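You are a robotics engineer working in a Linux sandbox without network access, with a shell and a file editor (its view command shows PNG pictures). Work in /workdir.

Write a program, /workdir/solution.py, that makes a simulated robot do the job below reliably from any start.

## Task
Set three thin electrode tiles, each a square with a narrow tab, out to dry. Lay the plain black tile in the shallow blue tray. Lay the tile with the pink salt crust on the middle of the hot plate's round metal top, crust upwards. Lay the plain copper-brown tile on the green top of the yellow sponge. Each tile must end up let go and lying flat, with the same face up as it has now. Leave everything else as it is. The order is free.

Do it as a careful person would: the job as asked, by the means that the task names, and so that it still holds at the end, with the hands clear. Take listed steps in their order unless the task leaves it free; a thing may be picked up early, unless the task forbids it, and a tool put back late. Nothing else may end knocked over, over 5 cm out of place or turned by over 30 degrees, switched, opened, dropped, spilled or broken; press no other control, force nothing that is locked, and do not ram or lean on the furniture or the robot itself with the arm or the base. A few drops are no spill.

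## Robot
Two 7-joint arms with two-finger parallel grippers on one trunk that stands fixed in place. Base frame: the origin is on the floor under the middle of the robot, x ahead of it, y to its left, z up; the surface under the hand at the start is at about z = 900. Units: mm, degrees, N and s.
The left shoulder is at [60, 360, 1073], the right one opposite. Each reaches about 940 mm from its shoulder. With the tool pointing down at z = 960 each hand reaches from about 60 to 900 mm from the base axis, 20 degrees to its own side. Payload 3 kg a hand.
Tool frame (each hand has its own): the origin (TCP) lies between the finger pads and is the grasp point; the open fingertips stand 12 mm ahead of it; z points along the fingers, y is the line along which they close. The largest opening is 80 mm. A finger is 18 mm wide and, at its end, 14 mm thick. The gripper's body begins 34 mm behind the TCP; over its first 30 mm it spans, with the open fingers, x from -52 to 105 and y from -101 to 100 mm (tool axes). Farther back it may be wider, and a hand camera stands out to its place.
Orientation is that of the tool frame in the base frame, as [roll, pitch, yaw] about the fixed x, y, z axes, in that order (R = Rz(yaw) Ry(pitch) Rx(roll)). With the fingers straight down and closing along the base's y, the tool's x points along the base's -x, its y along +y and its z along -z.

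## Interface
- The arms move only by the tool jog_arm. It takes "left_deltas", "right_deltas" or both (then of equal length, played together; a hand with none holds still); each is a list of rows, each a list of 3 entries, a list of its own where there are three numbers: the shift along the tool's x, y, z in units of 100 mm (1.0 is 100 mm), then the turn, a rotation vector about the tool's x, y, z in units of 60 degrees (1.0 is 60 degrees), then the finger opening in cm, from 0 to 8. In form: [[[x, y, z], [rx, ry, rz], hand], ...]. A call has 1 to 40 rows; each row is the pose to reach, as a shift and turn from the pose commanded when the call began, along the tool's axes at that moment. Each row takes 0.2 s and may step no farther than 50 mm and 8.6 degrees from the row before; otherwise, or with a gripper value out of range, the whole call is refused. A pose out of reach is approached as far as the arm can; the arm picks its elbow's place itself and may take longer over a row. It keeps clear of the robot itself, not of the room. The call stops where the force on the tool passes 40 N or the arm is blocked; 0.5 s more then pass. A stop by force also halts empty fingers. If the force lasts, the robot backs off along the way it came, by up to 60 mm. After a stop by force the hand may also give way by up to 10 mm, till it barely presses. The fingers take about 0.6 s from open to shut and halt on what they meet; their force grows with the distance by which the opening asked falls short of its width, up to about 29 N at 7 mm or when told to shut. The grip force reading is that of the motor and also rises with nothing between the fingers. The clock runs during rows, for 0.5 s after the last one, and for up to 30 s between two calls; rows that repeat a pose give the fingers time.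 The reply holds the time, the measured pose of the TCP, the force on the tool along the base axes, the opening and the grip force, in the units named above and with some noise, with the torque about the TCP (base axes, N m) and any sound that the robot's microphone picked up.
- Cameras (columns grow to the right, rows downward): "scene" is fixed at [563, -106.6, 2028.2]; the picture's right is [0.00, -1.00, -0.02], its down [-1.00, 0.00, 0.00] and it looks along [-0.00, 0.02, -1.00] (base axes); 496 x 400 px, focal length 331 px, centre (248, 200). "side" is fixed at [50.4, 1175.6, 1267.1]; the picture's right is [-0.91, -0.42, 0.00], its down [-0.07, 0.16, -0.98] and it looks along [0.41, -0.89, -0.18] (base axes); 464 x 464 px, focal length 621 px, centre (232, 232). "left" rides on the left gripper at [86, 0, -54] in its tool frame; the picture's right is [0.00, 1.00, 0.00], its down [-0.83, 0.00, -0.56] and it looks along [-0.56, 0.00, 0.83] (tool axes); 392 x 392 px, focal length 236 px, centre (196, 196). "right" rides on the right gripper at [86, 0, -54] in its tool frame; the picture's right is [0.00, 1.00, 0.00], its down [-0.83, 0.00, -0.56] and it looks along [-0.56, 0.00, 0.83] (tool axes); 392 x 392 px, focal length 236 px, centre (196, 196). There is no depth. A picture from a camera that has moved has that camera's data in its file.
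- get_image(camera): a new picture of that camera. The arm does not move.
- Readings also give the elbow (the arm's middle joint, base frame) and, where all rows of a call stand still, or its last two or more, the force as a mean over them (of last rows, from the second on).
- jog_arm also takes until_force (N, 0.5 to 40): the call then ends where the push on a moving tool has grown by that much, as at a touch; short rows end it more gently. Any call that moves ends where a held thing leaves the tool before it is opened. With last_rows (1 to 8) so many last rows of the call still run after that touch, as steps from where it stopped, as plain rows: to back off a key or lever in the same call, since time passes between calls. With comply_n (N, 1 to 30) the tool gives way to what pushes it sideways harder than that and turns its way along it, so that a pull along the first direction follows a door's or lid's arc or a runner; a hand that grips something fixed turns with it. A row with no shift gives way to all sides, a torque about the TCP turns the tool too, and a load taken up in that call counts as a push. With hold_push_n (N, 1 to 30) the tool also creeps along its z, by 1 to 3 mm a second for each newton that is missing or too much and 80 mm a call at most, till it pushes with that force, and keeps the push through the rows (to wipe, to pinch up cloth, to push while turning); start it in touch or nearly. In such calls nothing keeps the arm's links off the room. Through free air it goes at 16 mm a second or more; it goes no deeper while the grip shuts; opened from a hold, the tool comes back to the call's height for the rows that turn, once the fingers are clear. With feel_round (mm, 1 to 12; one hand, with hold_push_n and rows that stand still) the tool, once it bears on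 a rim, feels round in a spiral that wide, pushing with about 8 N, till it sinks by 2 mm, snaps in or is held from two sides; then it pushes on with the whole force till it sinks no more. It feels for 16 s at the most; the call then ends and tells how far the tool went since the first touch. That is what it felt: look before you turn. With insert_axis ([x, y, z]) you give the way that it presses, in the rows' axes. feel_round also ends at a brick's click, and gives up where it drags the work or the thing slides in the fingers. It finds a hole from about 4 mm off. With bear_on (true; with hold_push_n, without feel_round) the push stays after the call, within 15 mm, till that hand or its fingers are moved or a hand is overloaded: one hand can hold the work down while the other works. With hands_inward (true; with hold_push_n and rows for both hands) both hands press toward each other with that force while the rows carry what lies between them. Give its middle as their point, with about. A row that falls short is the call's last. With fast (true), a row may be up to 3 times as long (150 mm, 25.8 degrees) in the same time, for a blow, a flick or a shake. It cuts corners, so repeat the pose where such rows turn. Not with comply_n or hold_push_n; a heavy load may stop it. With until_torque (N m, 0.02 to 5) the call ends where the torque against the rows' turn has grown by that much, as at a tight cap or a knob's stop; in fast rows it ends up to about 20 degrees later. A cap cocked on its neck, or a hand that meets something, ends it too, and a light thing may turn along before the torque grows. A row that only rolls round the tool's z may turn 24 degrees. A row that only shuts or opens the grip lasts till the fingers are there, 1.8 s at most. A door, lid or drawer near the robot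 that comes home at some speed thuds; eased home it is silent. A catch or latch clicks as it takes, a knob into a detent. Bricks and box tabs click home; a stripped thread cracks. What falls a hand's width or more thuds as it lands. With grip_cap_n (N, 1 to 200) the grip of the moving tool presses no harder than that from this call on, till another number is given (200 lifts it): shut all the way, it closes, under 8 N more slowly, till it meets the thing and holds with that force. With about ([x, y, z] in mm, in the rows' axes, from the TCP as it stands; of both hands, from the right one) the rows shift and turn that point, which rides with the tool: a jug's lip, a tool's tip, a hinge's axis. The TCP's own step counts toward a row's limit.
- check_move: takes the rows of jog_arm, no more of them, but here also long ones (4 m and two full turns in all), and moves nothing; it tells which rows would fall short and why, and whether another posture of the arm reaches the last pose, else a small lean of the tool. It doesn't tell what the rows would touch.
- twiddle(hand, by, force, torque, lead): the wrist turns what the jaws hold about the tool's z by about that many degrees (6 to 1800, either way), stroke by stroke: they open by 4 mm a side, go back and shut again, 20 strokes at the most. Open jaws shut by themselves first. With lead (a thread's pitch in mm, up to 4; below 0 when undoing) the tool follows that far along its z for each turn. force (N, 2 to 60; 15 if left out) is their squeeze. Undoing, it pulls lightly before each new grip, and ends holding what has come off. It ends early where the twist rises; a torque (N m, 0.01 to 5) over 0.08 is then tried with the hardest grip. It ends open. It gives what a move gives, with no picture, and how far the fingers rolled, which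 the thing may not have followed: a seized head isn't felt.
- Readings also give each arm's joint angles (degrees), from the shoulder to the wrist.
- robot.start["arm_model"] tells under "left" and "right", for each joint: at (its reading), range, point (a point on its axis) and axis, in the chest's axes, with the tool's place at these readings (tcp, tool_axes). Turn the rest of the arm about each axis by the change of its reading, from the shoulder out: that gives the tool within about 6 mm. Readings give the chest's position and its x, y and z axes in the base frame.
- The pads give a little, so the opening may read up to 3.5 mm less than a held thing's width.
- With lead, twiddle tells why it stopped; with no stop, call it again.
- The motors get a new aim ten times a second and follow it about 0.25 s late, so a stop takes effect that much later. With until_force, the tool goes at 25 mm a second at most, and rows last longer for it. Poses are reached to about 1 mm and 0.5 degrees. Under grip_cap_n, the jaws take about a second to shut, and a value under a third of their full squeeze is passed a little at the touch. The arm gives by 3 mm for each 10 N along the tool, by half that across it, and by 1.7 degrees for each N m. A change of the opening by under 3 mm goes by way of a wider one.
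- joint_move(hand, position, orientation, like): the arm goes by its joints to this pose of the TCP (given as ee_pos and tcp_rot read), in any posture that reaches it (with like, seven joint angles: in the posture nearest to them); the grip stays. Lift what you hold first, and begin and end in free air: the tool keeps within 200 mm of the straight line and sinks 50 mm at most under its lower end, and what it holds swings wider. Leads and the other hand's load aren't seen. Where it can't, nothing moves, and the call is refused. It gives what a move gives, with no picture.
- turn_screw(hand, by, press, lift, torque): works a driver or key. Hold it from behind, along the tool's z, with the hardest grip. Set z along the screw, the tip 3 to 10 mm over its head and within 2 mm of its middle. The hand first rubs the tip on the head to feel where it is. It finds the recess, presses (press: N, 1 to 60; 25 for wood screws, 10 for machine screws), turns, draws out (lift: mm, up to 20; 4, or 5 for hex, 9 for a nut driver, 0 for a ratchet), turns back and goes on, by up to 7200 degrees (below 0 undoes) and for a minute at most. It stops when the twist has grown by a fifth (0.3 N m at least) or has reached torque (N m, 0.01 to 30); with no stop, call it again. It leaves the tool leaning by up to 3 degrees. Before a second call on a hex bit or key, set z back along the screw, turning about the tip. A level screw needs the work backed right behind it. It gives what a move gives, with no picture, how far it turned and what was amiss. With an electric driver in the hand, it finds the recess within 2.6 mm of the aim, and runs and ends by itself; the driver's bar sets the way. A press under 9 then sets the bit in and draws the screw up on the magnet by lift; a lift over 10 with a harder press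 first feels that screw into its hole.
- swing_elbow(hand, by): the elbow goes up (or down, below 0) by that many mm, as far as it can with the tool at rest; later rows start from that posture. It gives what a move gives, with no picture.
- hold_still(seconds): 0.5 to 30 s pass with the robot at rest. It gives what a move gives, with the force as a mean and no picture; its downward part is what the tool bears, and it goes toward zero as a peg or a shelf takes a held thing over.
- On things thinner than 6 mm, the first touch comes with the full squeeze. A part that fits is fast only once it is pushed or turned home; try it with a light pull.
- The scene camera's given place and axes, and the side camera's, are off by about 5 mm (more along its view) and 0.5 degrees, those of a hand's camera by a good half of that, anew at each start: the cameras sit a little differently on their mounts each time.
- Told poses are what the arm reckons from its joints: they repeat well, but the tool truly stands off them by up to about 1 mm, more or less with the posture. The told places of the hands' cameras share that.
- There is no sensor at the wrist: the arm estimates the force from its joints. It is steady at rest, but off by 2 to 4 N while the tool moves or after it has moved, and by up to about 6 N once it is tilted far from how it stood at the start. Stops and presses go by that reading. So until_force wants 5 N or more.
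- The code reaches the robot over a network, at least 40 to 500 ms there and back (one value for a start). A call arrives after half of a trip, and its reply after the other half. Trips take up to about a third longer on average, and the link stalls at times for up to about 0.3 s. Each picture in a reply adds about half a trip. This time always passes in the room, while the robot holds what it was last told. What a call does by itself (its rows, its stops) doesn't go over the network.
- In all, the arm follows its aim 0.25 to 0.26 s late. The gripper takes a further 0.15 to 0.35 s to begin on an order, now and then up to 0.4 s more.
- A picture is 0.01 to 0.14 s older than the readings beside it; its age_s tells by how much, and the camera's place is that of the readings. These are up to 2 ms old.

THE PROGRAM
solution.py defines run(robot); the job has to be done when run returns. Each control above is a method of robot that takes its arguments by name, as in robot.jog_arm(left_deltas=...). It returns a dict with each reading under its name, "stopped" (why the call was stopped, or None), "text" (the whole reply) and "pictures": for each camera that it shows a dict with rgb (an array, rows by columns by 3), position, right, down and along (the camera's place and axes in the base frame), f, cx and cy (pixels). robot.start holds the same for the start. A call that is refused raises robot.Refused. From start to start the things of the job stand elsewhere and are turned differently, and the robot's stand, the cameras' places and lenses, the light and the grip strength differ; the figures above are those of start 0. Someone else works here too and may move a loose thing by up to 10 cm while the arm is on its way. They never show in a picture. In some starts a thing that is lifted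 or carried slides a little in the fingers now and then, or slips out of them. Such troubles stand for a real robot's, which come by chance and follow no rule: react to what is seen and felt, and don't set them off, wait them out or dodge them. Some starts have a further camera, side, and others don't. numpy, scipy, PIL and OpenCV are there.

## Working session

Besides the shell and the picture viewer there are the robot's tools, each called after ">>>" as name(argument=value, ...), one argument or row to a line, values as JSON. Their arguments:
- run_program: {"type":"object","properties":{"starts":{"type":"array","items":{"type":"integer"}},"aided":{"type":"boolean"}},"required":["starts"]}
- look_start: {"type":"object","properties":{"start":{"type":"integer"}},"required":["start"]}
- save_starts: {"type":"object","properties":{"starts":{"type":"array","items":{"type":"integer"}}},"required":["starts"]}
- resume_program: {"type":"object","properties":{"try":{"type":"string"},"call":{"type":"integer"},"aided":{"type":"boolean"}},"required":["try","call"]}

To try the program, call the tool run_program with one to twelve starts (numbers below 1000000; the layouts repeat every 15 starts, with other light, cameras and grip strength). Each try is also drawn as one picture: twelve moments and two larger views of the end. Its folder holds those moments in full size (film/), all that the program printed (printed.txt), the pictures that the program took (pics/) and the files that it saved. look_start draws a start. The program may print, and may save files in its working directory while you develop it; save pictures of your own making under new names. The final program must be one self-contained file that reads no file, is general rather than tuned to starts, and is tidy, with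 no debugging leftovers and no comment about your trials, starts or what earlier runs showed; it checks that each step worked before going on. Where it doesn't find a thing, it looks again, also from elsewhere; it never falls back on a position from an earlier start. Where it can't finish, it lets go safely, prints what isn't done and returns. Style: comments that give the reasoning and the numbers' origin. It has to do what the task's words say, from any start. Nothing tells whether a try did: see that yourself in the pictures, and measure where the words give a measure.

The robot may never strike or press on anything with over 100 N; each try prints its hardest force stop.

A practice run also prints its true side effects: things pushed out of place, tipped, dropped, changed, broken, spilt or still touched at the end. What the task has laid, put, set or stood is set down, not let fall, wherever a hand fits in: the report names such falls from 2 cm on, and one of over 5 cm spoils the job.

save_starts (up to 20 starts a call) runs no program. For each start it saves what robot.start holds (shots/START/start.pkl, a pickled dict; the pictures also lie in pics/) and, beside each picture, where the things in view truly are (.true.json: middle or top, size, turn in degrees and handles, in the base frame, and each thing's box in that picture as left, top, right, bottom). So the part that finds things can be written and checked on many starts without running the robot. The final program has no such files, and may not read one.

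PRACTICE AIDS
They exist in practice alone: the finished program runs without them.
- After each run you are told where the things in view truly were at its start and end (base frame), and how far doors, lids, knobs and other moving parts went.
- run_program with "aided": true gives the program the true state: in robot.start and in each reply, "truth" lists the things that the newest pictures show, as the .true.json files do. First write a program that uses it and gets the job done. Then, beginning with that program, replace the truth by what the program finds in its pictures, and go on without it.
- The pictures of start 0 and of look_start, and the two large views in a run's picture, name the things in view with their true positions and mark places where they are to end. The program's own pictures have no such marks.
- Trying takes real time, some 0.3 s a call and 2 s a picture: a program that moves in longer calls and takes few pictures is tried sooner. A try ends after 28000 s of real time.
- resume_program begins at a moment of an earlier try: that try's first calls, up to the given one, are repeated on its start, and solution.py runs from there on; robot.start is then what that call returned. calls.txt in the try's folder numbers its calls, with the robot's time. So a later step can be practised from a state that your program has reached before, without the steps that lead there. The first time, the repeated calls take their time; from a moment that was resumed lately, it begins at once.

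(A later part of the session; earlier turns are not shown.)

```bash
cd /workdir && cat src/p2_view.py src/p4_map.py
```

```text
class View:
    def __init__(self, picture, hidden=()):
        self.rgb = picture["rgb"]
        self.lens = np.array([[picture["f"], 0, picture["cx"] - 0.5],
                              [0, picture["f"], picture["cy"] - 0.5], [0, 0, 1]])
        axes = np.array([picture[k] for k in ("right", "down", "along")], float)
        self.told = np.array(picture["position"], float), Rotation.from_matrix(axes).as_matrix()
        self.correct(np.zeros(6))
        self.clear = np.zeros(self.rgb.shape[:2], np.uint8)
        self.clear[2:-2, 2:-2] = 1
        for points in hidden:
            self.hide(points)

    def hide(self, points):
        cv2.fillConvexPoly(self.clear, cv2.convexHull(self.project(points).round().astype(np.int32)), 0)

    def prepare(self, mount, grey):
        self.correct(mount)
        self.grey, self.edges = grey, edges(self)

    def correct(self, mount):
        position, axes = self.told
        self.position = position + mount[:3] @ axes
        self.axes = Rotation.from_rotvec(mount[3:], degrees=True).as_matrix() @ axes
        self.matrix = self.lens @ np.c_[self.axes, -self.axes @ self.position]

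    def project(self, points):
        matrix = self.matrix.astype(points.dtype)
        q = points @ matrix[:, :3].T + matrix[:, 3]
        return q[..., :2] / np.maximum(q[..., 2:], 1)

    def rays(self, pixels):
        return unit(np.c_[pixels, np.ones(len(pixels))] @ np.linalg.inv(self.matrix[:, :3]).T)

    def onto(self, image, grid, z):
        """An image of this view laid onto a grid (rows along x) in the level plane at z."""
        plane = [[0, grid.cell, grid.x], [grid.cell, 0, grid.y], [0, 0, z], [0, 0, 1]]
        return cv2.warpPerspective(image, self.matrix @ plane, grid.shape[::-1],
                                   flags=cv2.INTER_LINEAR | cv2.WARP_INVERSE_MAP)


@dataclass
class Grid:
    x: float
    y: float
    cell: float
    shape: tuple

    def index(self, points):
        return (points[..., :2] - [self.x, self.y]) / self.cell

    def places(self):
        return np.moveaxis(np.indices(self.shape), 0, -1) * self.cell + [self.x, self.y]


def sample(image, pixels):
    """Bilinear look-up at any array of pixels; zero outside the image."""
    flat = pixels.reshape(-1, 2).astype(np.float32)
    padded = np.r_[flat, np.zeros((-len(flat) % 4096, 2), np.float32)].reshape(-1, 4096, 2)
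    values = cv2.remap(image, padded, None, cv2.INTER_LINEAR)
    return values.reshape(-1, *image.shape[2:])[:len(flat)].reshape(pixels.shape[:-1] + image.shape[2:])


def finger_shapes(pose, gap):
    """Corner points of the two fingers, a little enlarged, to blank them in a picture."""
    return [placed(np.array([(x, side * (gap / 2 + y), z) for x in (-14, 14)
                             for y, z in ((-4, 16), (19, 16), (-4, -22), (34, -34))]), pose)
            for side in (-1, 1)]


def calibrate(views):
    sift = cv2.SIFT_create(900, contrastThreshold=0.012)
    marks = [sift.detectAndCompute(cv2.cvtColor(v.rgb, cv2.COLOR_RGB2GRAY), v.clear) for v in views]
    # OpenCV's SIFT gives its points a quarter pixel too far right and down.
    marks = [(v, np.array([k.pt for k in keys]) - 0.25, looks)
             for v, (keys, looks) in zip(views, marks) if len(keys) > 1]
    pairs = []
    for (a, u, a_looks), (b, v, b_looks) in combinations(marks, 2):
        matches = [(m.queryIdx, m.trainIdx) for m, rival in cv2.BFMatcher().knnMatch(a_looks, b_looks, 2)
                   if m.distance < 0.75 * rival.distance]
        if len(matches) < 6:
            continue
        u, v = u[np.array(matches)[:, 0]], v[np.array(matches)[:, 1]]
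        points = cv2.triangulatePoints(a.matrix, b.matrix, u.T, v.T)
        points = (points[:3] / points[3]).T
        good = (np.abs(points[:, 2] - BENCH - 40) < 65) & (np.linalg.norm(a.project(points) - u, axis=1) < 8)
        if good.sum() >= 6:
            pairs.append((a, b, u[good], v[good]))

    def misses(mount):
        for view in views:
            view.correct(mount)
        gaps = [unit(np.cross(a.rays(u), b.rays(v))) @ (a.position - b.position) for a, b, u, v in pairs]
        return np.concatenate(gaps + [mount / [3, 3, 3, 0.3, 0.3, 0.3]])

    mount = np.zeros(6)
    for scale in (3, 0.7):
        mount = least_squares(misses, mount, loss="cauchy", f_scale=scale).x
    return mount


AREA = Grid(140, -700, 2, (510, 700))
LEVELS = np.arange(BENCH - 9, BENCH + 215, 3)
OVERHEAD = (380, 580), (140, 430)


def texture(view):
    """Per pixel: the brightness slope along the base's x and y and the local contrast, normalised."""
    grey = np.sqrt(view.rgb.astype(np.float32).mean(-1) + 8)
    smooth = cv2.GaussianBlur(grey, (0, 0), 1.0)
    du, dv = cv2.Sobel(smooth, -1, 1, 0) / 8, cv2.Sobel(smooth, -1, 0, 1) / 8
    rows, columns = np.indices(grey.shape)
    slope = np.hypot(du, dv)
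    normal = np.stack([du, dv, -du * columns - dv * rows], -1) @ view.matrix[:, :2]
    normal *= (slope / (np.linalg.norm(normal, axis=-1) + 1e-9))[..., None]
    layers = np.dstack([normal, 0.7 * (smooth - cv2.GaussianBlur(grey, (0, 0), 2.2))])
    power = cv2.GaussianBlur((layers ** 2).sum(-1), (0, 0), 1.0)
    noise = np.median(power)
    layers /= np.sqrt(power + 3 * noise)[..., None]
    sharp = (slope ** 2 > 10 * noise) & (slope >= 0.8 * cv2.dilate(slope, np.ones((3, 3))))
    sharp &= cv2.erode(view.clear, np.ones((7, 7))) > 0
    return np.float32(np.dstack([layers, np.ones_like(grey)]) * view.clear[..., None]), sharp


def edge_points(views):
    """The sharp edge pixels of all views as points in space, and which view each came from."""
    layers, sharp = zip(*map(texture, views))
    pixels = [np.argwhere(s)[:, ::-1] for s in sharp]
    source = np.concatenate([np.full(len(p), i) for i, p in enumerate(pixels)])
    own = unit(np.concatenate([l[s][:, :3] for l, s in zip(layers, sharp)]))
    slants = np.concatenate([np.float32(v.rays(p)) for v, p in zip(views, pixels)])
    slants /= np.minimum(slants[:, 2:], -0.05)
    eyes = np.float32([v.position for v in views])[source]
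    scores = np.zeros((len(LEVELS), len(source)), np.int8)
    for row, z in zip(scores, LEVELS):
        total = sum(view.onto(l, AREA, z) for view, l in zip(views, layers))
        votes = sample(total, AREA.index(eyes + slants * (z - eyes[:, 2:]))[:, ::-1])
        row[:] = np.clip(100 * (votes[:, :3] * own).sum(1) / (votes[:, 3] + 3), 0, 127).round()
    del layers
    best, score = scores.argmax(0), scores.max(0)
    good = score > 42
    for level, row in enumerate(scores):
        good &= (np.abs(best - level) <= 4) | (row < 0.8 * score)
    return (eyes + slants * (LEVELS[best][:, None] - eyes[:, 2:]))[good], source[good]


def edge_cloud(views):
    points, source = edge_points(views)
    tree, witnesses = cKDTree(points * [1, 1, 0.7]), []
    for part in np.array_split(tree.data, 10):
        sources = np.sort(np.r_[source, -1][tree.query(part, 24, distance_upper_bound=3.5)[1]], 1)
        witnesses.append((np.diff(sources, axis=1, prepend=-1) > 0).sum(1))
    points = points[np.concatenate(witnesses) >= 3]
    return points[cKDTree(points).query_ball_point(points, 12, return_length=True) >= 20]


def tangents(view, centres, radius):
    """The two places where a view's sight grazes an upright cylinder (complex x + iy)."""
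    towards = np.complex64(view.position[0] + 1j * view.position[1]) - centres
    distance = np.abs(towards) + np.float32(1e-3)
    share = np.minimum(radius / distance, 1)
    across = 1j * np.sqrt(1 - share ** 2)
    points = centres + radius * towards / distance * np.stack([share + across, share - across])
    return np.stack([points.real, points.imag], -1), distance > radius + 50


def side_votes(views, layers, centres, radius):
    total = 0
    for view, layer in zip(views, layers):
        points, aslant = tangents(view, centres, radius)
        total = total + sample(layer, AREA.index(points)[..., ::-1]) * aslant[..., None]
    return (total[..., 0] / (total[..., 1] + 3)).min(0)


def vessel_height(views, centre, radius, vote):
    heights, radii, total = np.arange(10, 264, 4.0), np.arange(8, radius + 3), 0
    for view in views:
        points, aslant = tangents(view, centre, radii)
        points = np.broadcast_arrays(points[..., 0], points[..., 1], BENCH + heights[:, None, None])
        layer = np.dstack([view.edges[..., 2], view.clear]).astype(np.float32)
        total = total + sample(layer, view.project(np.stack(points, -1))) * aslant[..., None]
    votes = ndimage.uniform_filter1d(total[..., 0] / (total[..., 1] + 2), 5, 0).min(1).max(1)
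    witnesses = total[..., 1].mean((1, 2))
    top = 20
    for height in heights[votes > 0.58 * vote]:
        top = height if 0 < height - top <= 28 else top
    if witnesses[7] < 5:
        return 0
    return 290 if top > min(165, 7 * radius) else top + 8


def vessels(views):
    layers = [sum(view.onto(np.dstack([view.edges[..., 2], view.clear]).astype(np.float32), AREA, z)
                  for z in BENCH + np.arange(18, 63, 5)) / 9 for view in views]
    centres = np.complex64(AREA.places()[::2, ::2] @ [1, 1j])
    radii = np.float32(np.arange(12, 42, 3))
    votes = np.array([side_votes(views, layers, centres, r) for r in radii])
    peaks = np.argwhere((votes == ndimage.maximum_filter(votes, 3)) & (votes > 0.18))
    nearby = np.array(list(product(np.arange(-4, 5), repeat=3)))
    trials = (centres[tuple(peaks[:, 1:].T)][:, None] + nearby[:, :2] @ [1, 1j],
              radii[peaks[:, 0]][:, None] + nearby[:, 2] / 2)
    votes = np.array([side_votes(views, layers, c, r) for c, r in zip(*trials)])
    centres, radii = (t[np.arange(len(peaks)), votes.argmax(1)] for t in trials)
    found = []
    while len(centres):
        votes = side_votes(views, layers, centres, radii)
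        best = votes.argmax()
        if votes[best] < 0.22:
            break
        centre, radius = centres[best], radii[best]
        found.append((centre, radius, votes[best]))
        for view, layer in zip(views, layers):
            for point in tangents(view, centre, radius)[0]:
                ends = AREA.index(view.position[:2] + np.outer([0.6, 1.5], point - view.position[:2]))
                cv2.line(layer, *ends[:, ::-1].round().astype(int).tolist(), (0, 0), 5)
        apart = np.abs(centres - centre) > radius + radii - 3
        centres, radii = centres[apart], radii[apart]
    return found


def bench_bounds(views):
    total = sum(v.onto(np.dstack([v.edges[..., 0], v.clear]).astype(np.float32), AREA, BENCH) for v in views)
    x, y = AREA.places()[:, 0, 0], AREA.places()[0, :, 1]
    lines = (total[..., 0] / (total[..., 1] + 2))[:, np.abs(y) < 400].mean(1)
    edge = x[np.argmax(lines * (x < 520))]
    return edge, x[np.argmax(lines * (x > edge + 550))]


def footprint(corners, pose, margin=0):
    corners = placed(np.pad(np.array(corners, float), ((0, 0), (0, 1))), pose)
    cells = [AREA.index(corners)[:, ::-1].round().astype(np.int32)]
    mask = cv2.fillPoly(np.zeros(AREA.shape, np.uint8), cells, 1)
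    return cv2.polylines(mask, cells, True, 1, round(2 * margin / AREA.cell) + 1) > 0


def signed_distance(free):
    return np.float32(ndimage.distance_transform_edt(free) - (ndimage.distance_transform_edt(~free) - 1).clip(0))


class Room:
    """What stands on the bench: a map of heights, and the things whose poses are kept track of."""
    VOXEL = 4

    def __init__(self, views, poses):
        self.poses = poses
        self.vessels = {}
        self.bumps = np.full((1, 6), 9999.0)
        self.edge, self.wall = bench_bounds(views)
        x = AREA.places()[..., 0]
        heights = np.zeros(AREA.shape)
        points = edge_cloud(views)
        cells = AREA.index(points).round().astype(int)
        inside = ((cells >= 0) & (cells < AREA.shape)).all(1)
        np.maximum.at(heights, tuple(cells[inside].T), np.maximum(points[inside, 2] - BENCH, 1))
        taken = x < self.edge + 8
        for thing, pose in poses.items():
            if thing is not PLATE:
                heights[footprint(thing.corners, pose, 8 + 0.6 * thing.height)] = 0
                taken |= footprint(thing.corners, pose)
        heights[x < self.edge + 8] = 0
        cloud = heights.copy()
        for centre, radius, vote in vessels(views):
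            disc = footprint((radius + 3) * RING, flat(centre.real, centre.imag, 0, 0))
            if taken[disc].mean() < 0.04:
                height, known = vessel_height(views, centre, radius, vote), cloud[disc].max()
                top = AREA.places()[disc & (cloud > known - 8)] @ [1, 1j] - centre
                if np.mean(cloud[disc] > 12) > 0.25 and height < known + 45 or radius < 16 and vote < 0.32:
                    height = known
                elif len(set(np.angle(top, deg=True) // 30)) >= 9:
                    height -= 15
                height = max(height, known)
                heights[disc] = np.maximum(heights[disc], height)
                if 18 < radius < 28.7 and 66 < height < 100:
                    self.vessels[round_thing("beaker", radius + 3, height, hollow=22)] = flat(centre.real, centre.imag, BENCH + height, 0)
        if PLATE in poses:
            heights[footprint(PLATE.corners, poses[PLATE])] = PLATE.height
        fixed = (x > self.wall - 3) | (heights > 20) & (x > self.wall - 45)
        heights[ndimage.grey_closing(np.logical_or.accumulate(fixed), (1, 55))] = 999
        beyond = (np.abs(AREA.places()[..., 1]) > 695) & (x > self.edge)
        self.set_heights(np.maximum(heights, 320 * beyond))

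    def set_heights(self, heights):
        coarse = ndimage.maximum_filter(heights, 2)[::2, ::2]
        levels = np.arange(0, 420, self.VOXEL, dtype=np.float32)
        field = np.array([self.VOXEL * signed_distance(coarse < max(z - 1, 7)) for z in levels])
        for i, z in reversed(list(enumerate(levels))):
            squares = field[:i + 1].clip(0) ** 2 + (z - levels[:i + 1, None, None]) ** 2
            field[i] = np.sqrt(squares.min(0)) + np.maximum(field[i], z - coarse).clip(max=0)
        self.heights, self.field = heights, np.moveaxis(field, 0, -1)

    def without(self, vessel):
        room = copy(self)
        room.set_heights(self.heights * ~footprint(vessel.corners, self.vessels[vessel], 16))
        return room

    def distance(self, points, skip=()):
        cells = np.moveaxis(points - [AREA.x, AREA.y, BENCH], -1, 0) / self.VOXEL
        distance = ndimage.map_coordinates(self.field, cells, order=1, mode="nearest")
        for depth, height in OVERHEAD:
            gaps = ([self.wall - depth, BENCH + height] - points[..., ::2]).clip(0)
            distance = np.minimum(distance, np.linalg.norm(gaps, axis=-1))
        for thing in self.poses.keys() - {*TILES, PLATE, *skip}:
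            half = np.max(thing.corners, 0)
            rounding = half[0] * (thing.period == 1)
            local = (points - self.poses[thing][:3]) @ axes_of(self.poses[thing])
            beside = np.linalg.norm(np.maximum(np.abs(local[..., :2]) - half + rounding, 0), axis=-1) - rounding
            distance = np.minimum(distance, np.hypot(beside.clip(0), local[..., 2].clip(0)))
        return distance

    def clearance(self, poses, balls, skip=()):
        centres = placed(balls, poses)
        body = len(HAND_BALLS)
        over_bench = (centres[..., :body, 2] - balls[:body, 3]).min(-1) - BENCH
        return np.minimum((self.distance(centres, skip) - balls[:, 3]).min(-1), over_bench + 5)

    def floor(self, *skip):
        heights = self.heights.copy()
        for thing, pose in self.poses.items():
            if thing not in skip:
                heights[footprint(thing.corners, pose)] = 99
        return np.minimum(AREA.cell * signed_distance(heights < 7), AREA.cell * signed_distance(heights == 0) + 9)
```

```bash
cd /workdir && cat src/p3_find.py src/p5_plan.py
```

```text
def polygon(corners, margin):
    """Points and outward normals along the sides of a counter-clockwise polygon, off its corners."""
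    corners, samples = np.array(corners, float), []
    for a, b in zip(corners, np.roll(corners, -1, 0)):
        length, along = np.linalg.norm(b - a), unit(b - a)
        for s in np.linspace(margin, length - margin, round(length / 4)):
            samples.append((*(a + s * along), along[1], -along[0]))
    return np.array(samples)


def oblong(length, width):
    return [(x * length / 2, y * width / 2) for x, y in ((1, -1), (1, 1), (-1, 1), (-1, -1))]


@dataclass(eq=False)
class Thing:
    name: str
    corners: list
    outline: np.ndarray
    height: float
    colour: callable
    period: int = 360
    hollow: float = 0
    taper: float = 0


def tile(name, thickness, colour):
    corners = [(31, -31), (31, -5), (68, -5), (68, 5), (31, 5), (31, 31), (-31, 31), (-31, -31)]
    return Thing(name, corners, polygon(corners, 3), thickness, colour)


def round_thing(name, radius, height, colour=None, hollow=0):
    return Thing(name, radius * RING, np.c_[radius * RING, RING], height, colour, 1, hollow)


RING = np.array([(np.cos(a), np.sin(a)) for a in np.radians(np.arange(0, 360, 6))])
BLACK = tile("black tile", 3, lambda r, b, v: (v < -0.3) & (np.abs(r) < 0.16) & (np.abs(b) < 0.2))
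SALT = tile("salt tile", 1, lambda r, b, v: (r > 0.1) & (r < 0.5) & (b > -0.09) & (b < 0.2))
COPPER = tile("copper tile", 1, lambda r, b, v: ((r > 0.25) & (b < -0.2) & (b > -0.9))
              | ((v > 0.15) & (r - b > 0.2)) | (v > 9))
TRAY = Thing("blue tray", oblong(110, 75), polygon(oblong(109.4, 74.4), 11), 21,
             lambda r, b, v: (r < -0.1) & (b > 0.18), 180, 17, 2)
SPONGE = Thing("sponge", oblong(94, 63), polygon(oblong(94, 63), 8), 32,
               lambda r, b, v: (r < -0.25) & (b < -0.12), 180)
PLATE = round_thing("hot plate", 65, 80, lambda r, b, v: (np.abs(r) < 0.15) & (np.abs(b) < 0.2))
TARGETS = {COPPER: SPONGE, SALT: PLATE, BLACK: TRAY}
TILES = tuple(TARGETS)


def colours(view, thing):
    """Where the view shows the thing's colour, judged against the bench's grey."""
    smooth = cv2.GaussianBlur(view.rgb.astype(np.float32), (0, 0), 1.5)
    red, green, blue = np.moveaxis(np.log((smooth + 4) / (view.grey + 4)), -1, 0)
    value = np.where(smooth[..., :2].min(-1) > 240, 10, (red + green + blue) / 3)
    return thing.colour(red - green, blue - green, value)


def edges(view):
    zoom = np.clip(250 / (view.position[2] - BENCH), 1, 3.5)
    image = cv2.GaussianBlur(np.sqrt(view.rgb.astype(np.float32) + 8), (0, 0), 0.7 * zoom)
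    image = image @ np.float32([[1, 1, 1], [1, -1, 0], [0.5, 0.5, -1]]).T
    slope = cv2.Sobel(image, -1, 1, 0) + 1j * cv2.Sobel(image, -1, 0, 1)
    doubled = ndimage.gaussian_filter((slope ** 2).sum(-1), 0.8 * zoom)
    power = ndimage.gaussian_filter((np.abs(slope) ** 2).sum(-1), 0.8 * zoom)
    doubled /= power + 2 * np.median(power)
    rows, columns = np.indices(power.shape)
    across = np.exp(0.5j * np.angle(doubled))
    lines = np.stack([across.real, across.imag, -across.real * columns - across.imag * rows], -1)
    normal = lines @ view.matrix[:, :2] @ [1, 1j]
    level = np.abs(doubled) * np.exp(2j * np.angle(normal))
    x, y, w = view.matrix[:, 2]
    upright = -(doubled * np.exp(-2j * np.angle(x - columns * w + 1j * (y - rows * w)))).real
    return np.float32(np.stack([level.real, level.imag, upright], -1) * view.clear[..., None])


def flat(x, y, z, yaw):
    return np.array([x, y, z, 0, 0, yaw], float)


def search(thing, views, grid, top, expected):
    """The best match of the thing's outline and colour in a level plane: its score and pose."""
    total = np.zeros((*grid.shape, 4), np.float32)
    for view in views:
        layers = np.dstack([view.edges[..., :2], colours(view, thing) * view.clear, view.clear])
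        total += view.onto(layers, grid, top)
    mean = total[..., :3] / (total[..., 3:] + 0.15 * len(views) ** 0.5)
    tint = np.minimum(1, cv2.blur(mean[..., 2], (round(48 / grid.cell),) * 2) / 0.6)
    lines = cv2.GaussianBlur(mean[..., :2], (0, 0), 0.6)
    half = int(72 / grid.cell)

    def mean_along(image, points, weights):
        kernel = np.zeros((2 * half + 1,) * 2, np.float32)
        np.add.at(kernel, tuple(np.round([points.real / grid.cell, points.imag / grid.cell]).astype(int) + half), weights)
        return cv2.filter2D(image, -1, kernel / len(points), borderType=cv2.BORDER_CONSTANT)

    best = 0, None
    for yaw in range(0, thing.period, 4):
        points, normals = (thing.outline[:, ::2] + 1j * thing.outline[:, 1::2]).T * np.exp(1j * np.radians(yaw))
        score = tint * (mean_along(lines[..., 0], points, (normals ** 2).real)
                        + mean_along(lines[..., 1], points, (normals ** 2).imag))
        if expected is not None and abs(wrap(yaw - expected[5], thing.period)) < 12:
            apart = ((grid.places() - expected[:2]) ** 2).sum(-1)
            score *= 1 + 0.45 * np.exp(-apart / 30 ** 2) + 0.15 * np.exp(-apart / 10 ** 2)
        if score.max() > best[0]:
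            i, j = np.unravel_index(score.argmax(), score.shape)
            best = score.max(), flat(grid.x + i * grid.cell, grid.y + j * grid.cell, top, yaw)
    return best


def trace(thing, view, pose, reach):
    """Edge points found near the outline: which of its points they belong to, and their rays."""
    points, normals = thing.outline[:, :2], thing.outline[:, 2:]
    offsets = np.arange(-reach - 2, reach + 2.1, 0.25)
    eye = (view.position - pose[:3]) @ axes_of(pose)
    foot = (((eye[:2] - points) * normals).sum(1) / eye[2] > thing.taper / thing.height) & (thing is not PLATE)
    marks = np.c_[points - thing.taper * foot[:, None] * normals, -thing.height * foot]
    probes = marks[:, None] + offsets[:, None] * np.pad(normals, ((0, 0), (0, 1)))[:, None]
    pixels = view.project(placed(probes, pose))
    profile = np.log(sample(view.rgb.astype(np.float32), pixels) + 12)
    if thing is TRAY:
        profile = profile[..., 2:] - profile[..., :1]
    pixel_size = np.linalg.norm(eye) / view.lens[0, 0]
    slope = np.linalg.norm(ndimage.gaussian_filter1d(profile, max(2, 2.5 * pixel_size), 1, 1), axis=-1)
    peak = (slope * np.exp(-(offsets / (1.3 * reach)) ** 2)).argmax(1)
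    index = np.arange(len(points))
    seen = sample(view.clear, pixels).min(1) > 0
    good = seen & (np.abs(offsets[peak]) < reach) & (slope[index, peak] * 4 * max(1, pixel_size) > 0.025)
    return marks[good], normals[good], view.rays(pixels[index, peak][good]), seen.sum()


def refine(thing, views, pose, free=(0, 1, 5)):
    """Fit the free entries of the pose to the edges; gives it and the share of outline confirmed."""
    pose, free = pose.copy(), list(free)

    def misses(values, traces):
        pose[free] = values
        axes, gaps = axes_of(pose), []
        for view, (marks, normals, rays, _) in zip(views, traces):
            eye, rays = (view.position - pose[:3]) @ axes, rays @ axes
            hits = eye[:2] + rays[:, :2] * ((marks[:, 2] - eye[2]) / rays[:, 2])[:, None]
            gaps.append(((hits - marks[:, :2]) * normals).sum(1))
        return np.concatenate(gaps)

    for reach in (5, 3, 2):
        traces = [trace(thing, view, pose, reach) for view in views]
        if sum(len(t[0]) for t in traces) < 12:
            return pose, 0
        fit = least_squares(misses, pose[free], args=(traces,), loss="cauchy", f_scale=reach / 5)
        gaps = misses(fit.x, traces)
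    return pose, np.sum(np.abs(gaps) < 1) / sum(t[3] for t in traces)


def find(thing, views, grid, tops, least=0.3, expected=None):
    """The thing's pose, its top lying in one of these levels; None where the views don't show it."""
    if not views:
        return None
    score, pose = max((search(thing, views, grid, top, expected) for top in tops), key=lambda match: match[0])
    if score < least:
        return None
    pose, share = refine(thing, views, pose)
    if thing in TILES and 1 < len(views) < 10:
        loose, loose_share = refine(thing, views, pose, range(6))
        if loose_share > share + 0.08 and (np.hypot(*loose[3:5]) > 6 or abs(loose[2] - pose[2]) > 3):
            pose, share = loose, loose_share
            pose[3:5] *= np.hypot(*pose[3:5]) > 6
    return pose if share > 0.5 else None


CHANCE = np.random.default_rng(0)
HOVER = 30
CAMERA = np.array([86, 0, -54.0])


def evolve(score, low, high, count=800, seeds=()):
    low, high = np.array(low, float), np.array(high, float)
    trials = np.array([*seeds, *CHANCE.uniform(low, high, (count, len(low)))])
    values = np.concatenate([score(part) for part in np.array_split(trials, count // 300)])
    for fade in 0.88 ** np.arange(20):
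        best = np.argsort(-values)[:int(2 + count / 40 * fade ** 1.3)]
        trials, values = trials[best], values[best]
        shape = (len(best), int(8 / fade ** 0.7), len(low))
        steps = CHANCE.normal(0, 0.16 * fade, shape) * (CHANCE.random(shape) < max(0.3, 1.5 / len(low)))
        children = np.clip(trials[:, None] + steps * (high - low), low, high)
        scores = score(children.reshape(-1, len(low))).reshape(shape[:2])
        better = scores.max(1) > values
        trials[better] = children[better, scores[better].argmax(1)]
        values = np.maximum(values, scores.max(1))
    return trials[values.argmax()], values.max()


def spread(score, places, low, high, rounds):
    """The best score at each of many places; each place also tries what suits its neighbours."""
    low, high, count = np.array(low, float), np.array(high, float), len(places)
    neighbours = cKDTree(places).query(places, range(1, min(count, 13) + 1))[1]
    best, values = np.zeros((count, len(low))), np.full(count, -np.inf)
    for i in range(rounds):
        trials = CHANCE.uniform(low, high, best.shape)
        if i > 12 and i % 8:
            steps = CHANCE.normal(0, 0.25 * 0.03 ** (i / rounds), best.shape) * (CHANCE.random(best.shape) < 0.5)
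            trials = np.clip(best[CHANCE.permuted(neighbours, axis=1)[:, 0]] + steps * (high - low), low, high)
        scores = score(trials)
        better = scores > values
        best[better], values[better] = trials[better], scores[better]
    return best, values


def compose(pose, hold):
    """The hand's pose in the base frame from its pose (the hold) in the frame of a thing."""
    place = placed(hold[..., None, :], pose)[..., 0, :]
    return np.concatenate([place, pose[..., 3:] * [0, 0, 1] + hold[..., 3:]], -1)


def held_at(hand, hold):
    """The reverse: where the flat thing is, given the hand's pose and the hold."""
    turned = flat(0, 0, 0, hand[5] - hold[5])
    return turned + flat(*(hand - compose(turned, hold))[:3], 0)


def hold_of(pose, hand):
    return compose(flat(0, 0, 0, -pose[5]), hand - flat(*pose[:3], 0))


def touching(x, y, z, lean, pitch, yaw, opening):
    """Holds that put the lowest part of the fingertips at x, y, z."""
    hold = np.stack(np.broadcast_arrays(x, y, z, 180 + lean, pitch, yaw), -1).astype(float)
    axes = axes_of(hold)
    slopes, half = axes[..., 2, :2], np.array([9, opening / 2 + 14])
    tip = np.insert(-np.tanh([1.4, 40] * slopes) * half, 2, 12, -1)
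    hold[..., :2] -= (axes @ tip[..., None])[..., :2, 0]
    hold[..., 2] += np.abs(slopes) @ half - 12 * axes[..., 2, 2]
    return hold


def room_for(arm, room, poses, balls, skip=()):
    """Clearance of hand and forearm at each pose; out of reach counts as a collision."""
    listed = poses.reshape(-1, 6)
    joints, miss = arm.chain.reach(listed)
    centres, radii = arm.chain.link_balls(joints)
    travel_left = np.minimum(np.abs(joints[..., None] - arm.chain.limits).min((1, 2)), 250 - np.abs(listed[:, 5] - arm.middle))
    parts = np.concatenate([centres, placed(HAND_BALLS, listed)], 1)[..., :2]
    other = np.linalg.norm(parts - arm.chain.points[0, :2] * [1, -1], axis=-1) - np.r_[radii, HAND_BALLS[:, 3]] - 110
    links = np.min([(room.distance(centres) - radii).min(1), 4 * travel_left + 3 - 2 * miss, other.min(1)], 0)
    return np.minimum(room.clearance(poses, balls, skip), links.reshape(poses.shape[:-1]))


def room_over(arm, room, poses, balls, skip=()):
    """The same for poses that the hand comes down to, so with reach to spare above them."""
    free = room_for(arm, room, np.stack([poses, raised(poses, HOVER + 15)]), balls, skip).min(0)
    novelty = np.linalg.norm(poses[..., None, :] - room.bumps, axis=-1).min(-1) - 20
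    return np.minimum(free, novelty).clip(max=25)


def routes(arm, room, goal, balls, cargo=None):
    """Paths to the goal, the best first: curves over the bench, lifted over what stands there."""
    def clearance(poses):
        return np.minimum(room.clearance(poses, balls), (placed(balls, poses)[..., 2] - balls[:, 3]).min(-1) - BENCH)

    start, margin = arm.pose, 50 if cargo is None else 15
    span = np.linalg.norm((goal - start) * [1, 1, 0, 2, 2, 2])
    share = np.linspace(0, 1, int(span / 22) + 3)
    bends = CHANCE.normal(0, span / 4, (36, 1, 6)) * [1, 1, 0, 0, 0, 0] * CHANCE.random((36, 1, 1)) ** 0.5
    bends[24:, 0, 2] = CHANCE.uniform(0, 3 * margin, 12)
    if cargo is None:
        bends[1::2, 0, 3:5] = [180, 0] - (start + goal)[3:5] / 2
    bends[:3] = 0
    paths = start + np.outer(share, goal - start) + (4 * share * (1 - share))[:, None] * bends
    if cargo is not None:
        swing = axes_of(paths[0]) @ cargo
        paths[..., :3] += swing[0] + np.outer(share, swing[-1] - swing[0]) - swing
    ends = clearance(np.array([start, goal]))
    ramp = np.minimum(ends[0] + 0.4 * span * share, ends[1] + 0.4 * span * (1 - share))
    wanted = np.minimum(ramp, np.resize([margin, 0.6 * margin, 10], (len(paths), 1))) - 1
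    lifts = np.zeros(wanted.shape)
    low = np.ones(wanted.shape, bool)
    while low.any():
        low[low] = clearance(paths[low] + lifts[low, None] * np.eye(6)[2]) < wanted[low]
        low &= lifts < 280
        lifts += 6 * low
    paths[:, 1:-1, 2] += ndimage.maximum_filter1d(lifts, 3)[:, 1:-1]
    middles = (paths[:, 1:] + paths[:, :-1]) / 2
    hand = np.minimum(room.clearance(paths[:, 1:], balls), room.clearance(middles, balls))
    links = room_for(arm, room, paths, balls)
    if cargo is not None:
        hand = np.minimum(hand, 2 + (placed(cargo[None], middles)[..., 0, 0] - room.edge) / 3)
    least = min(5, ends[0] - 3, max(0, links[0, -1]) - 3)
    passable = (hand.min(1) > least) & (links > np.minimum(least, links[0, 0] - 3 + span * share / 2)).all(1)
    free = np.minimum(hand, links[:, 1:]).clip(max=margin)
    length = np.linalg.norm(np.diff(paths[..., :3], axis=1), axis=-1).sum(1)
    worth = free.min(1) + free.mean(1) - length / 40 - paths[..., 2].mean(1) * 4 / margin
    return [paths[i, 1:] for i in np.argsort(-worth) if passable[i]]


def viewpoints(arm, room, target, count, distance, balls):
    """Free poses that show the target to the hand's camera, from places far apart."""
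    poses = arm.unwound(CHANCE.uniform([0, 0, 0, 155, -45, 0], [0, 0, 0, 205, 25, 360], (2500, 6)))
    farther = 220 * CHANCE.random(len(poses)) ** 2
    sights = CAMERA + np.outer(distance + farther, [-0.45, 0, 0.89])
    poses[:, :3] = target[:3] - (axes_of(poses) @ sights[..., None])[..., 0]
    free = (room_for(arm, room, poses, balls) > 30) & (poses[:, 2] > target[2] + 60)
    poses, farther = poses[free], farther[free]
    eyes = placed(CAMERA[None], poses)[:, 0]
    effort = np.linalg.norm((poses - arm.pose) * [1, 1, 1, 3, 3, 3], axis=1)
    apart, chosen = np.full(len(poses), 999.0), []
    for _ in range(min(count, len(poses))):
        chosen.append(np.argmax(apart - 0.15 * effort - 0.8 * farther))
        apart = np.minimum(apart, np.linalg.norm(eyes - eyes[chosen[-1]], axis=1))
    return poses[sorted(chosen, key=effort.__getitem__)]


@dataclass
class Grip:
    spots: list      # x, y on the tile and the hand's yaw
    width: float
    opening: float
    tilt: float = 0
    depth: float = 0

    def fits(self, gap):
        return -5 < gap - self.width < 2

    def holds(self, tile, choice, tilt):
        x, y, yaw = np.array(self.spots)[(choice * len(self.spots)).astype(int) % len(self.spots)].T
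        return touching(x, y, -tile.height - self.depth, 0, tilt * self.tilt, yaw, 0)

    def worth(self, arm, room, tile, poses, choice, tilt):
        hands = arm.unwound(compose(poses, self.holds(tile, choice, tilt)))
        return room_over(arm, room, hands, hand_balls(self.opening)) - np.abs(tilt) * self.tilt / 12

    def best(self, arm, room, tile):
        choice, worth = evolve(lambda t: self.worth(arm, room, tile, room.poses[tile], *t.T), [0, -1], [1, 1], 300)
        return worth, self.holds(tile, *choice)


BY_TAB = Grip([(52, 0, 0)], 10, 24)
OVER_EDGE = Grip([(56, 0, 0)], 10, 28, depth=6)
TAB_ASLANT = Grip([(52, 0, 0), (52, 0, 180)], 10, 24, 42)
TAB_IN_AIR = Grip([(56, 0, 0), (56, 0, 180)], 10, 28, 42, depth=6)
BY_SIDES = Grip(list(product((-16, 0, 16), [0], (0, 180))) + list(product([0], (-19, 19), (90, 270))), 62, 80, 42)


TURNS = {TRAY: np.arange(0, 360, 180), SPONGE: np.arange(0, 360, 90), PLATE: np.arange(0, 360, 15)}
UPRIGHT = np.array([54, 0, 9, 180, 0, 0.0])


def bed(tile, poses, turn):
    """Where the tile is to lie on its target at these poses, turned so much against it."""
    target = TARGETS[tile]
    middle = compose(poses, flat(0, 0, tile.height - target.hollow, turn))
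    return compose(middle, flat(-18.5 if target is TRAY else -10, 0, 0, 0))


def laying(arm, tile, hold, beds):
    """The hand's poses at which its fingertips stand 1 mm over what the tile is to lie on."""
    hold = hold.copy()
    hold[2] = touching(0, 0, 1 - tile.height, 0, hold[4], 0, 0)[2]
    return arm.unwound(compose(beds, hold))


def room_to_lay(arm, room, tile, poses, hold=UPRIGHT):
    """The hand's room for each way round (first axis) to lay the tile on its target at these poses."""
    target = TARGETS[tile]
    beds = np.array([bed(tile, poses, turn) for turn in TURNS[target]])
    return room_over(arm, room, laying(arm, tile, hold, beds), HAND_BALLS, [target])


@dataclass
class Slide:
    worth: float
    arm: Arm
    track: np.ndarray
    hold: np.ndarray
    opening: float


def rim_room(floor, thing, poses):
    """The distance from a thing's rim, at each pose, to the nearest thing that it could run into."""
    return sample(floor, AREA.index(placed(thing.outline[::2] * [1, 1, 0, 0], poses))[..., ::-1]).min(-1)


def plan_slide(arm, room, thing, low, high, worth, ignore=(), opening=30, pitch=0):
    start, skip = room.poses[thing], (thing, *ignore)
    floor, balls = room.floor(*skip), hand_balls(opening)
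    share = np.linspace(0, 1, 13)[:, None]

    def unpack(trials):
        goal = start + np.insert(trials[:, :3], [2, 2, 2], 0, 1)
        track = start + share * (goal - start)[:, None]
        track[..., :2] += 6.75 * share * (1 - share) * (np.c_[1 - share, share] @ trials[:, 3:7].reshape(-1, 2, 2))
        return track, touching(0, 0, -thing.hollow, 0, trials[:, 8], trials[:, 7] - start[5], opening)

    def score(trials):
        track, hold = unpack(trials)
        rim = rim_room(floor, thing, track)
        rim += np.maximum(0, 10 - rim[:, :1]) * (1 - share.T) ** 4
        length = np.linalg.norm(np.diff(track[..., :2], axis=1), axis=-1).sum(1)
        hands = compose(track, hold[:, None])
        terms = np.c_[rim.min(1) + 4, 3 * (track[:, 1:, 0].min(1) - room.edge - 14),
                      worth(track[:, -1]), room.clearance(hands, balls, skip).min(1),
                      room_over(arm, room, hands[:, ::12], balls, skip)].clip(max=25)
        effort = length / 100 + np.abs(trials[:, 2]) / 100
        return 0.9 * terms.min(1) + 0.1 * terms.mean(1) - effort + 3

    bend = np.full(4, 80)
    best, value = evolve(score, [*low, *-bend, arm.middle - 160, -pitch], [*high, *bend, arm.middle + 160, pitch], 1500)
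    track, hold = unpack(best[None])
    return Slide(value, arm, track[0], hold[0], opening)


FINGER_PRESS = [-23, -23, -30, -45, -160], [23, 23, 30, 45, 160]


def finger_press(arm, start, trials):
    """Holds with one fingertip of the open hand on the tile; the lean keeps the other one clear."""
    x, y, lean, pitch, yaw = trials.T
    return touching(x, y, 0, lean + np.copysign(6, lean), pitch, arm.middle + yaw - start[5], 80)


def toll(clearance):
    """What a millimetre of the way costs at this clearance."""
    return 1 + 200 * np.exp(-clearance / 4)


@dataclass
class Way:
    cost: float
    track: np.ndarray
    clearance: np.ndarray
    presses: list


def way_out(arms, room, tile):
    """The roomiest way along which a hemmed-in tile can be dragged to where it can be gripped."""
    start = room.poses[tile]
    places = start + np.pad(15 * np.moveaxis(np.mgrid[-16:17, -16:17], 0, -1), ((0, 0), (0, 0), (0, 4)))
    rim = np.minimum(rim_room(room.floor(tile), tile, places), places[..., 0] - room.edge - 30)
    patches = ndimage.label(rim > min(-2, rim[16, 16] - 2))[0]
    places, rim = places[patches == patches[16, 16]], rim[patches == patches[16, 16]]
    presses = [spread(lambda t: room_over(arm, room, compose(places, finger_press(arm, start, t)), hand_balls(80)),
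                      places, *FINGER_PRESS, 160) for arm in arms]
    press = np.max([values for _, values in presses], 0)
    grips = np.max([spread(lambda t: grip.worth(arm, room, tile, places, *t.T), places, [0, -1], [1, 1], 50)[1]
                    for arm in arms for grip in (BY_SIDES, TAB_ASLANT)], 0)
    steps = np.linalg.norm(places[:, None] - places, axis=-1)
    first = np.linalg.norm(places - start, axis=1).argmin()
    costs, before = dijkstra(steps * (steps < 22) * toll(np.minimum(press, rim + 10)), indices=first, return_predecessors=True)
    costs += 150 * toll(grips)
    way = [costs.argmin()]
    while way[0] != first:
        way.insert(0, before[way[0]])
    return Way(costs.min(), places[way], press[way], [best for best, _ in presses])


def plan_drag(arms, room, way):
    """As much of the way as the hand can go without changing its attitude."""
    def plan(arm, track, seeds):
        def score(trials):
            hands = compose(track, finger_press(arm, track[0], trials)[:, None])
            return np.minimum(room_over(arm, room, hands[:, [0, -1]], hand_balls(80)).min(1),
                              room_for(arm, room, hands, hand_balls(80)).min(1))

        best, value = evolve(score, *FINGER_PRESS, 600, seeds)
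        return Slide(value, arm, track, finger_press(arm, track[0], best), 80)

    count = len(way.track)
    while True:
        best = max((plan(arm, way.track[:count], seeds) for arm, seeds in zip(arms, way.presses)), key=lambda p: p.worth)
        if count == 2 or best.worth > min(14, 0.7 * way.clearance[:count].min()):
            return best
        count = max(2, 3 * count // 5)
```

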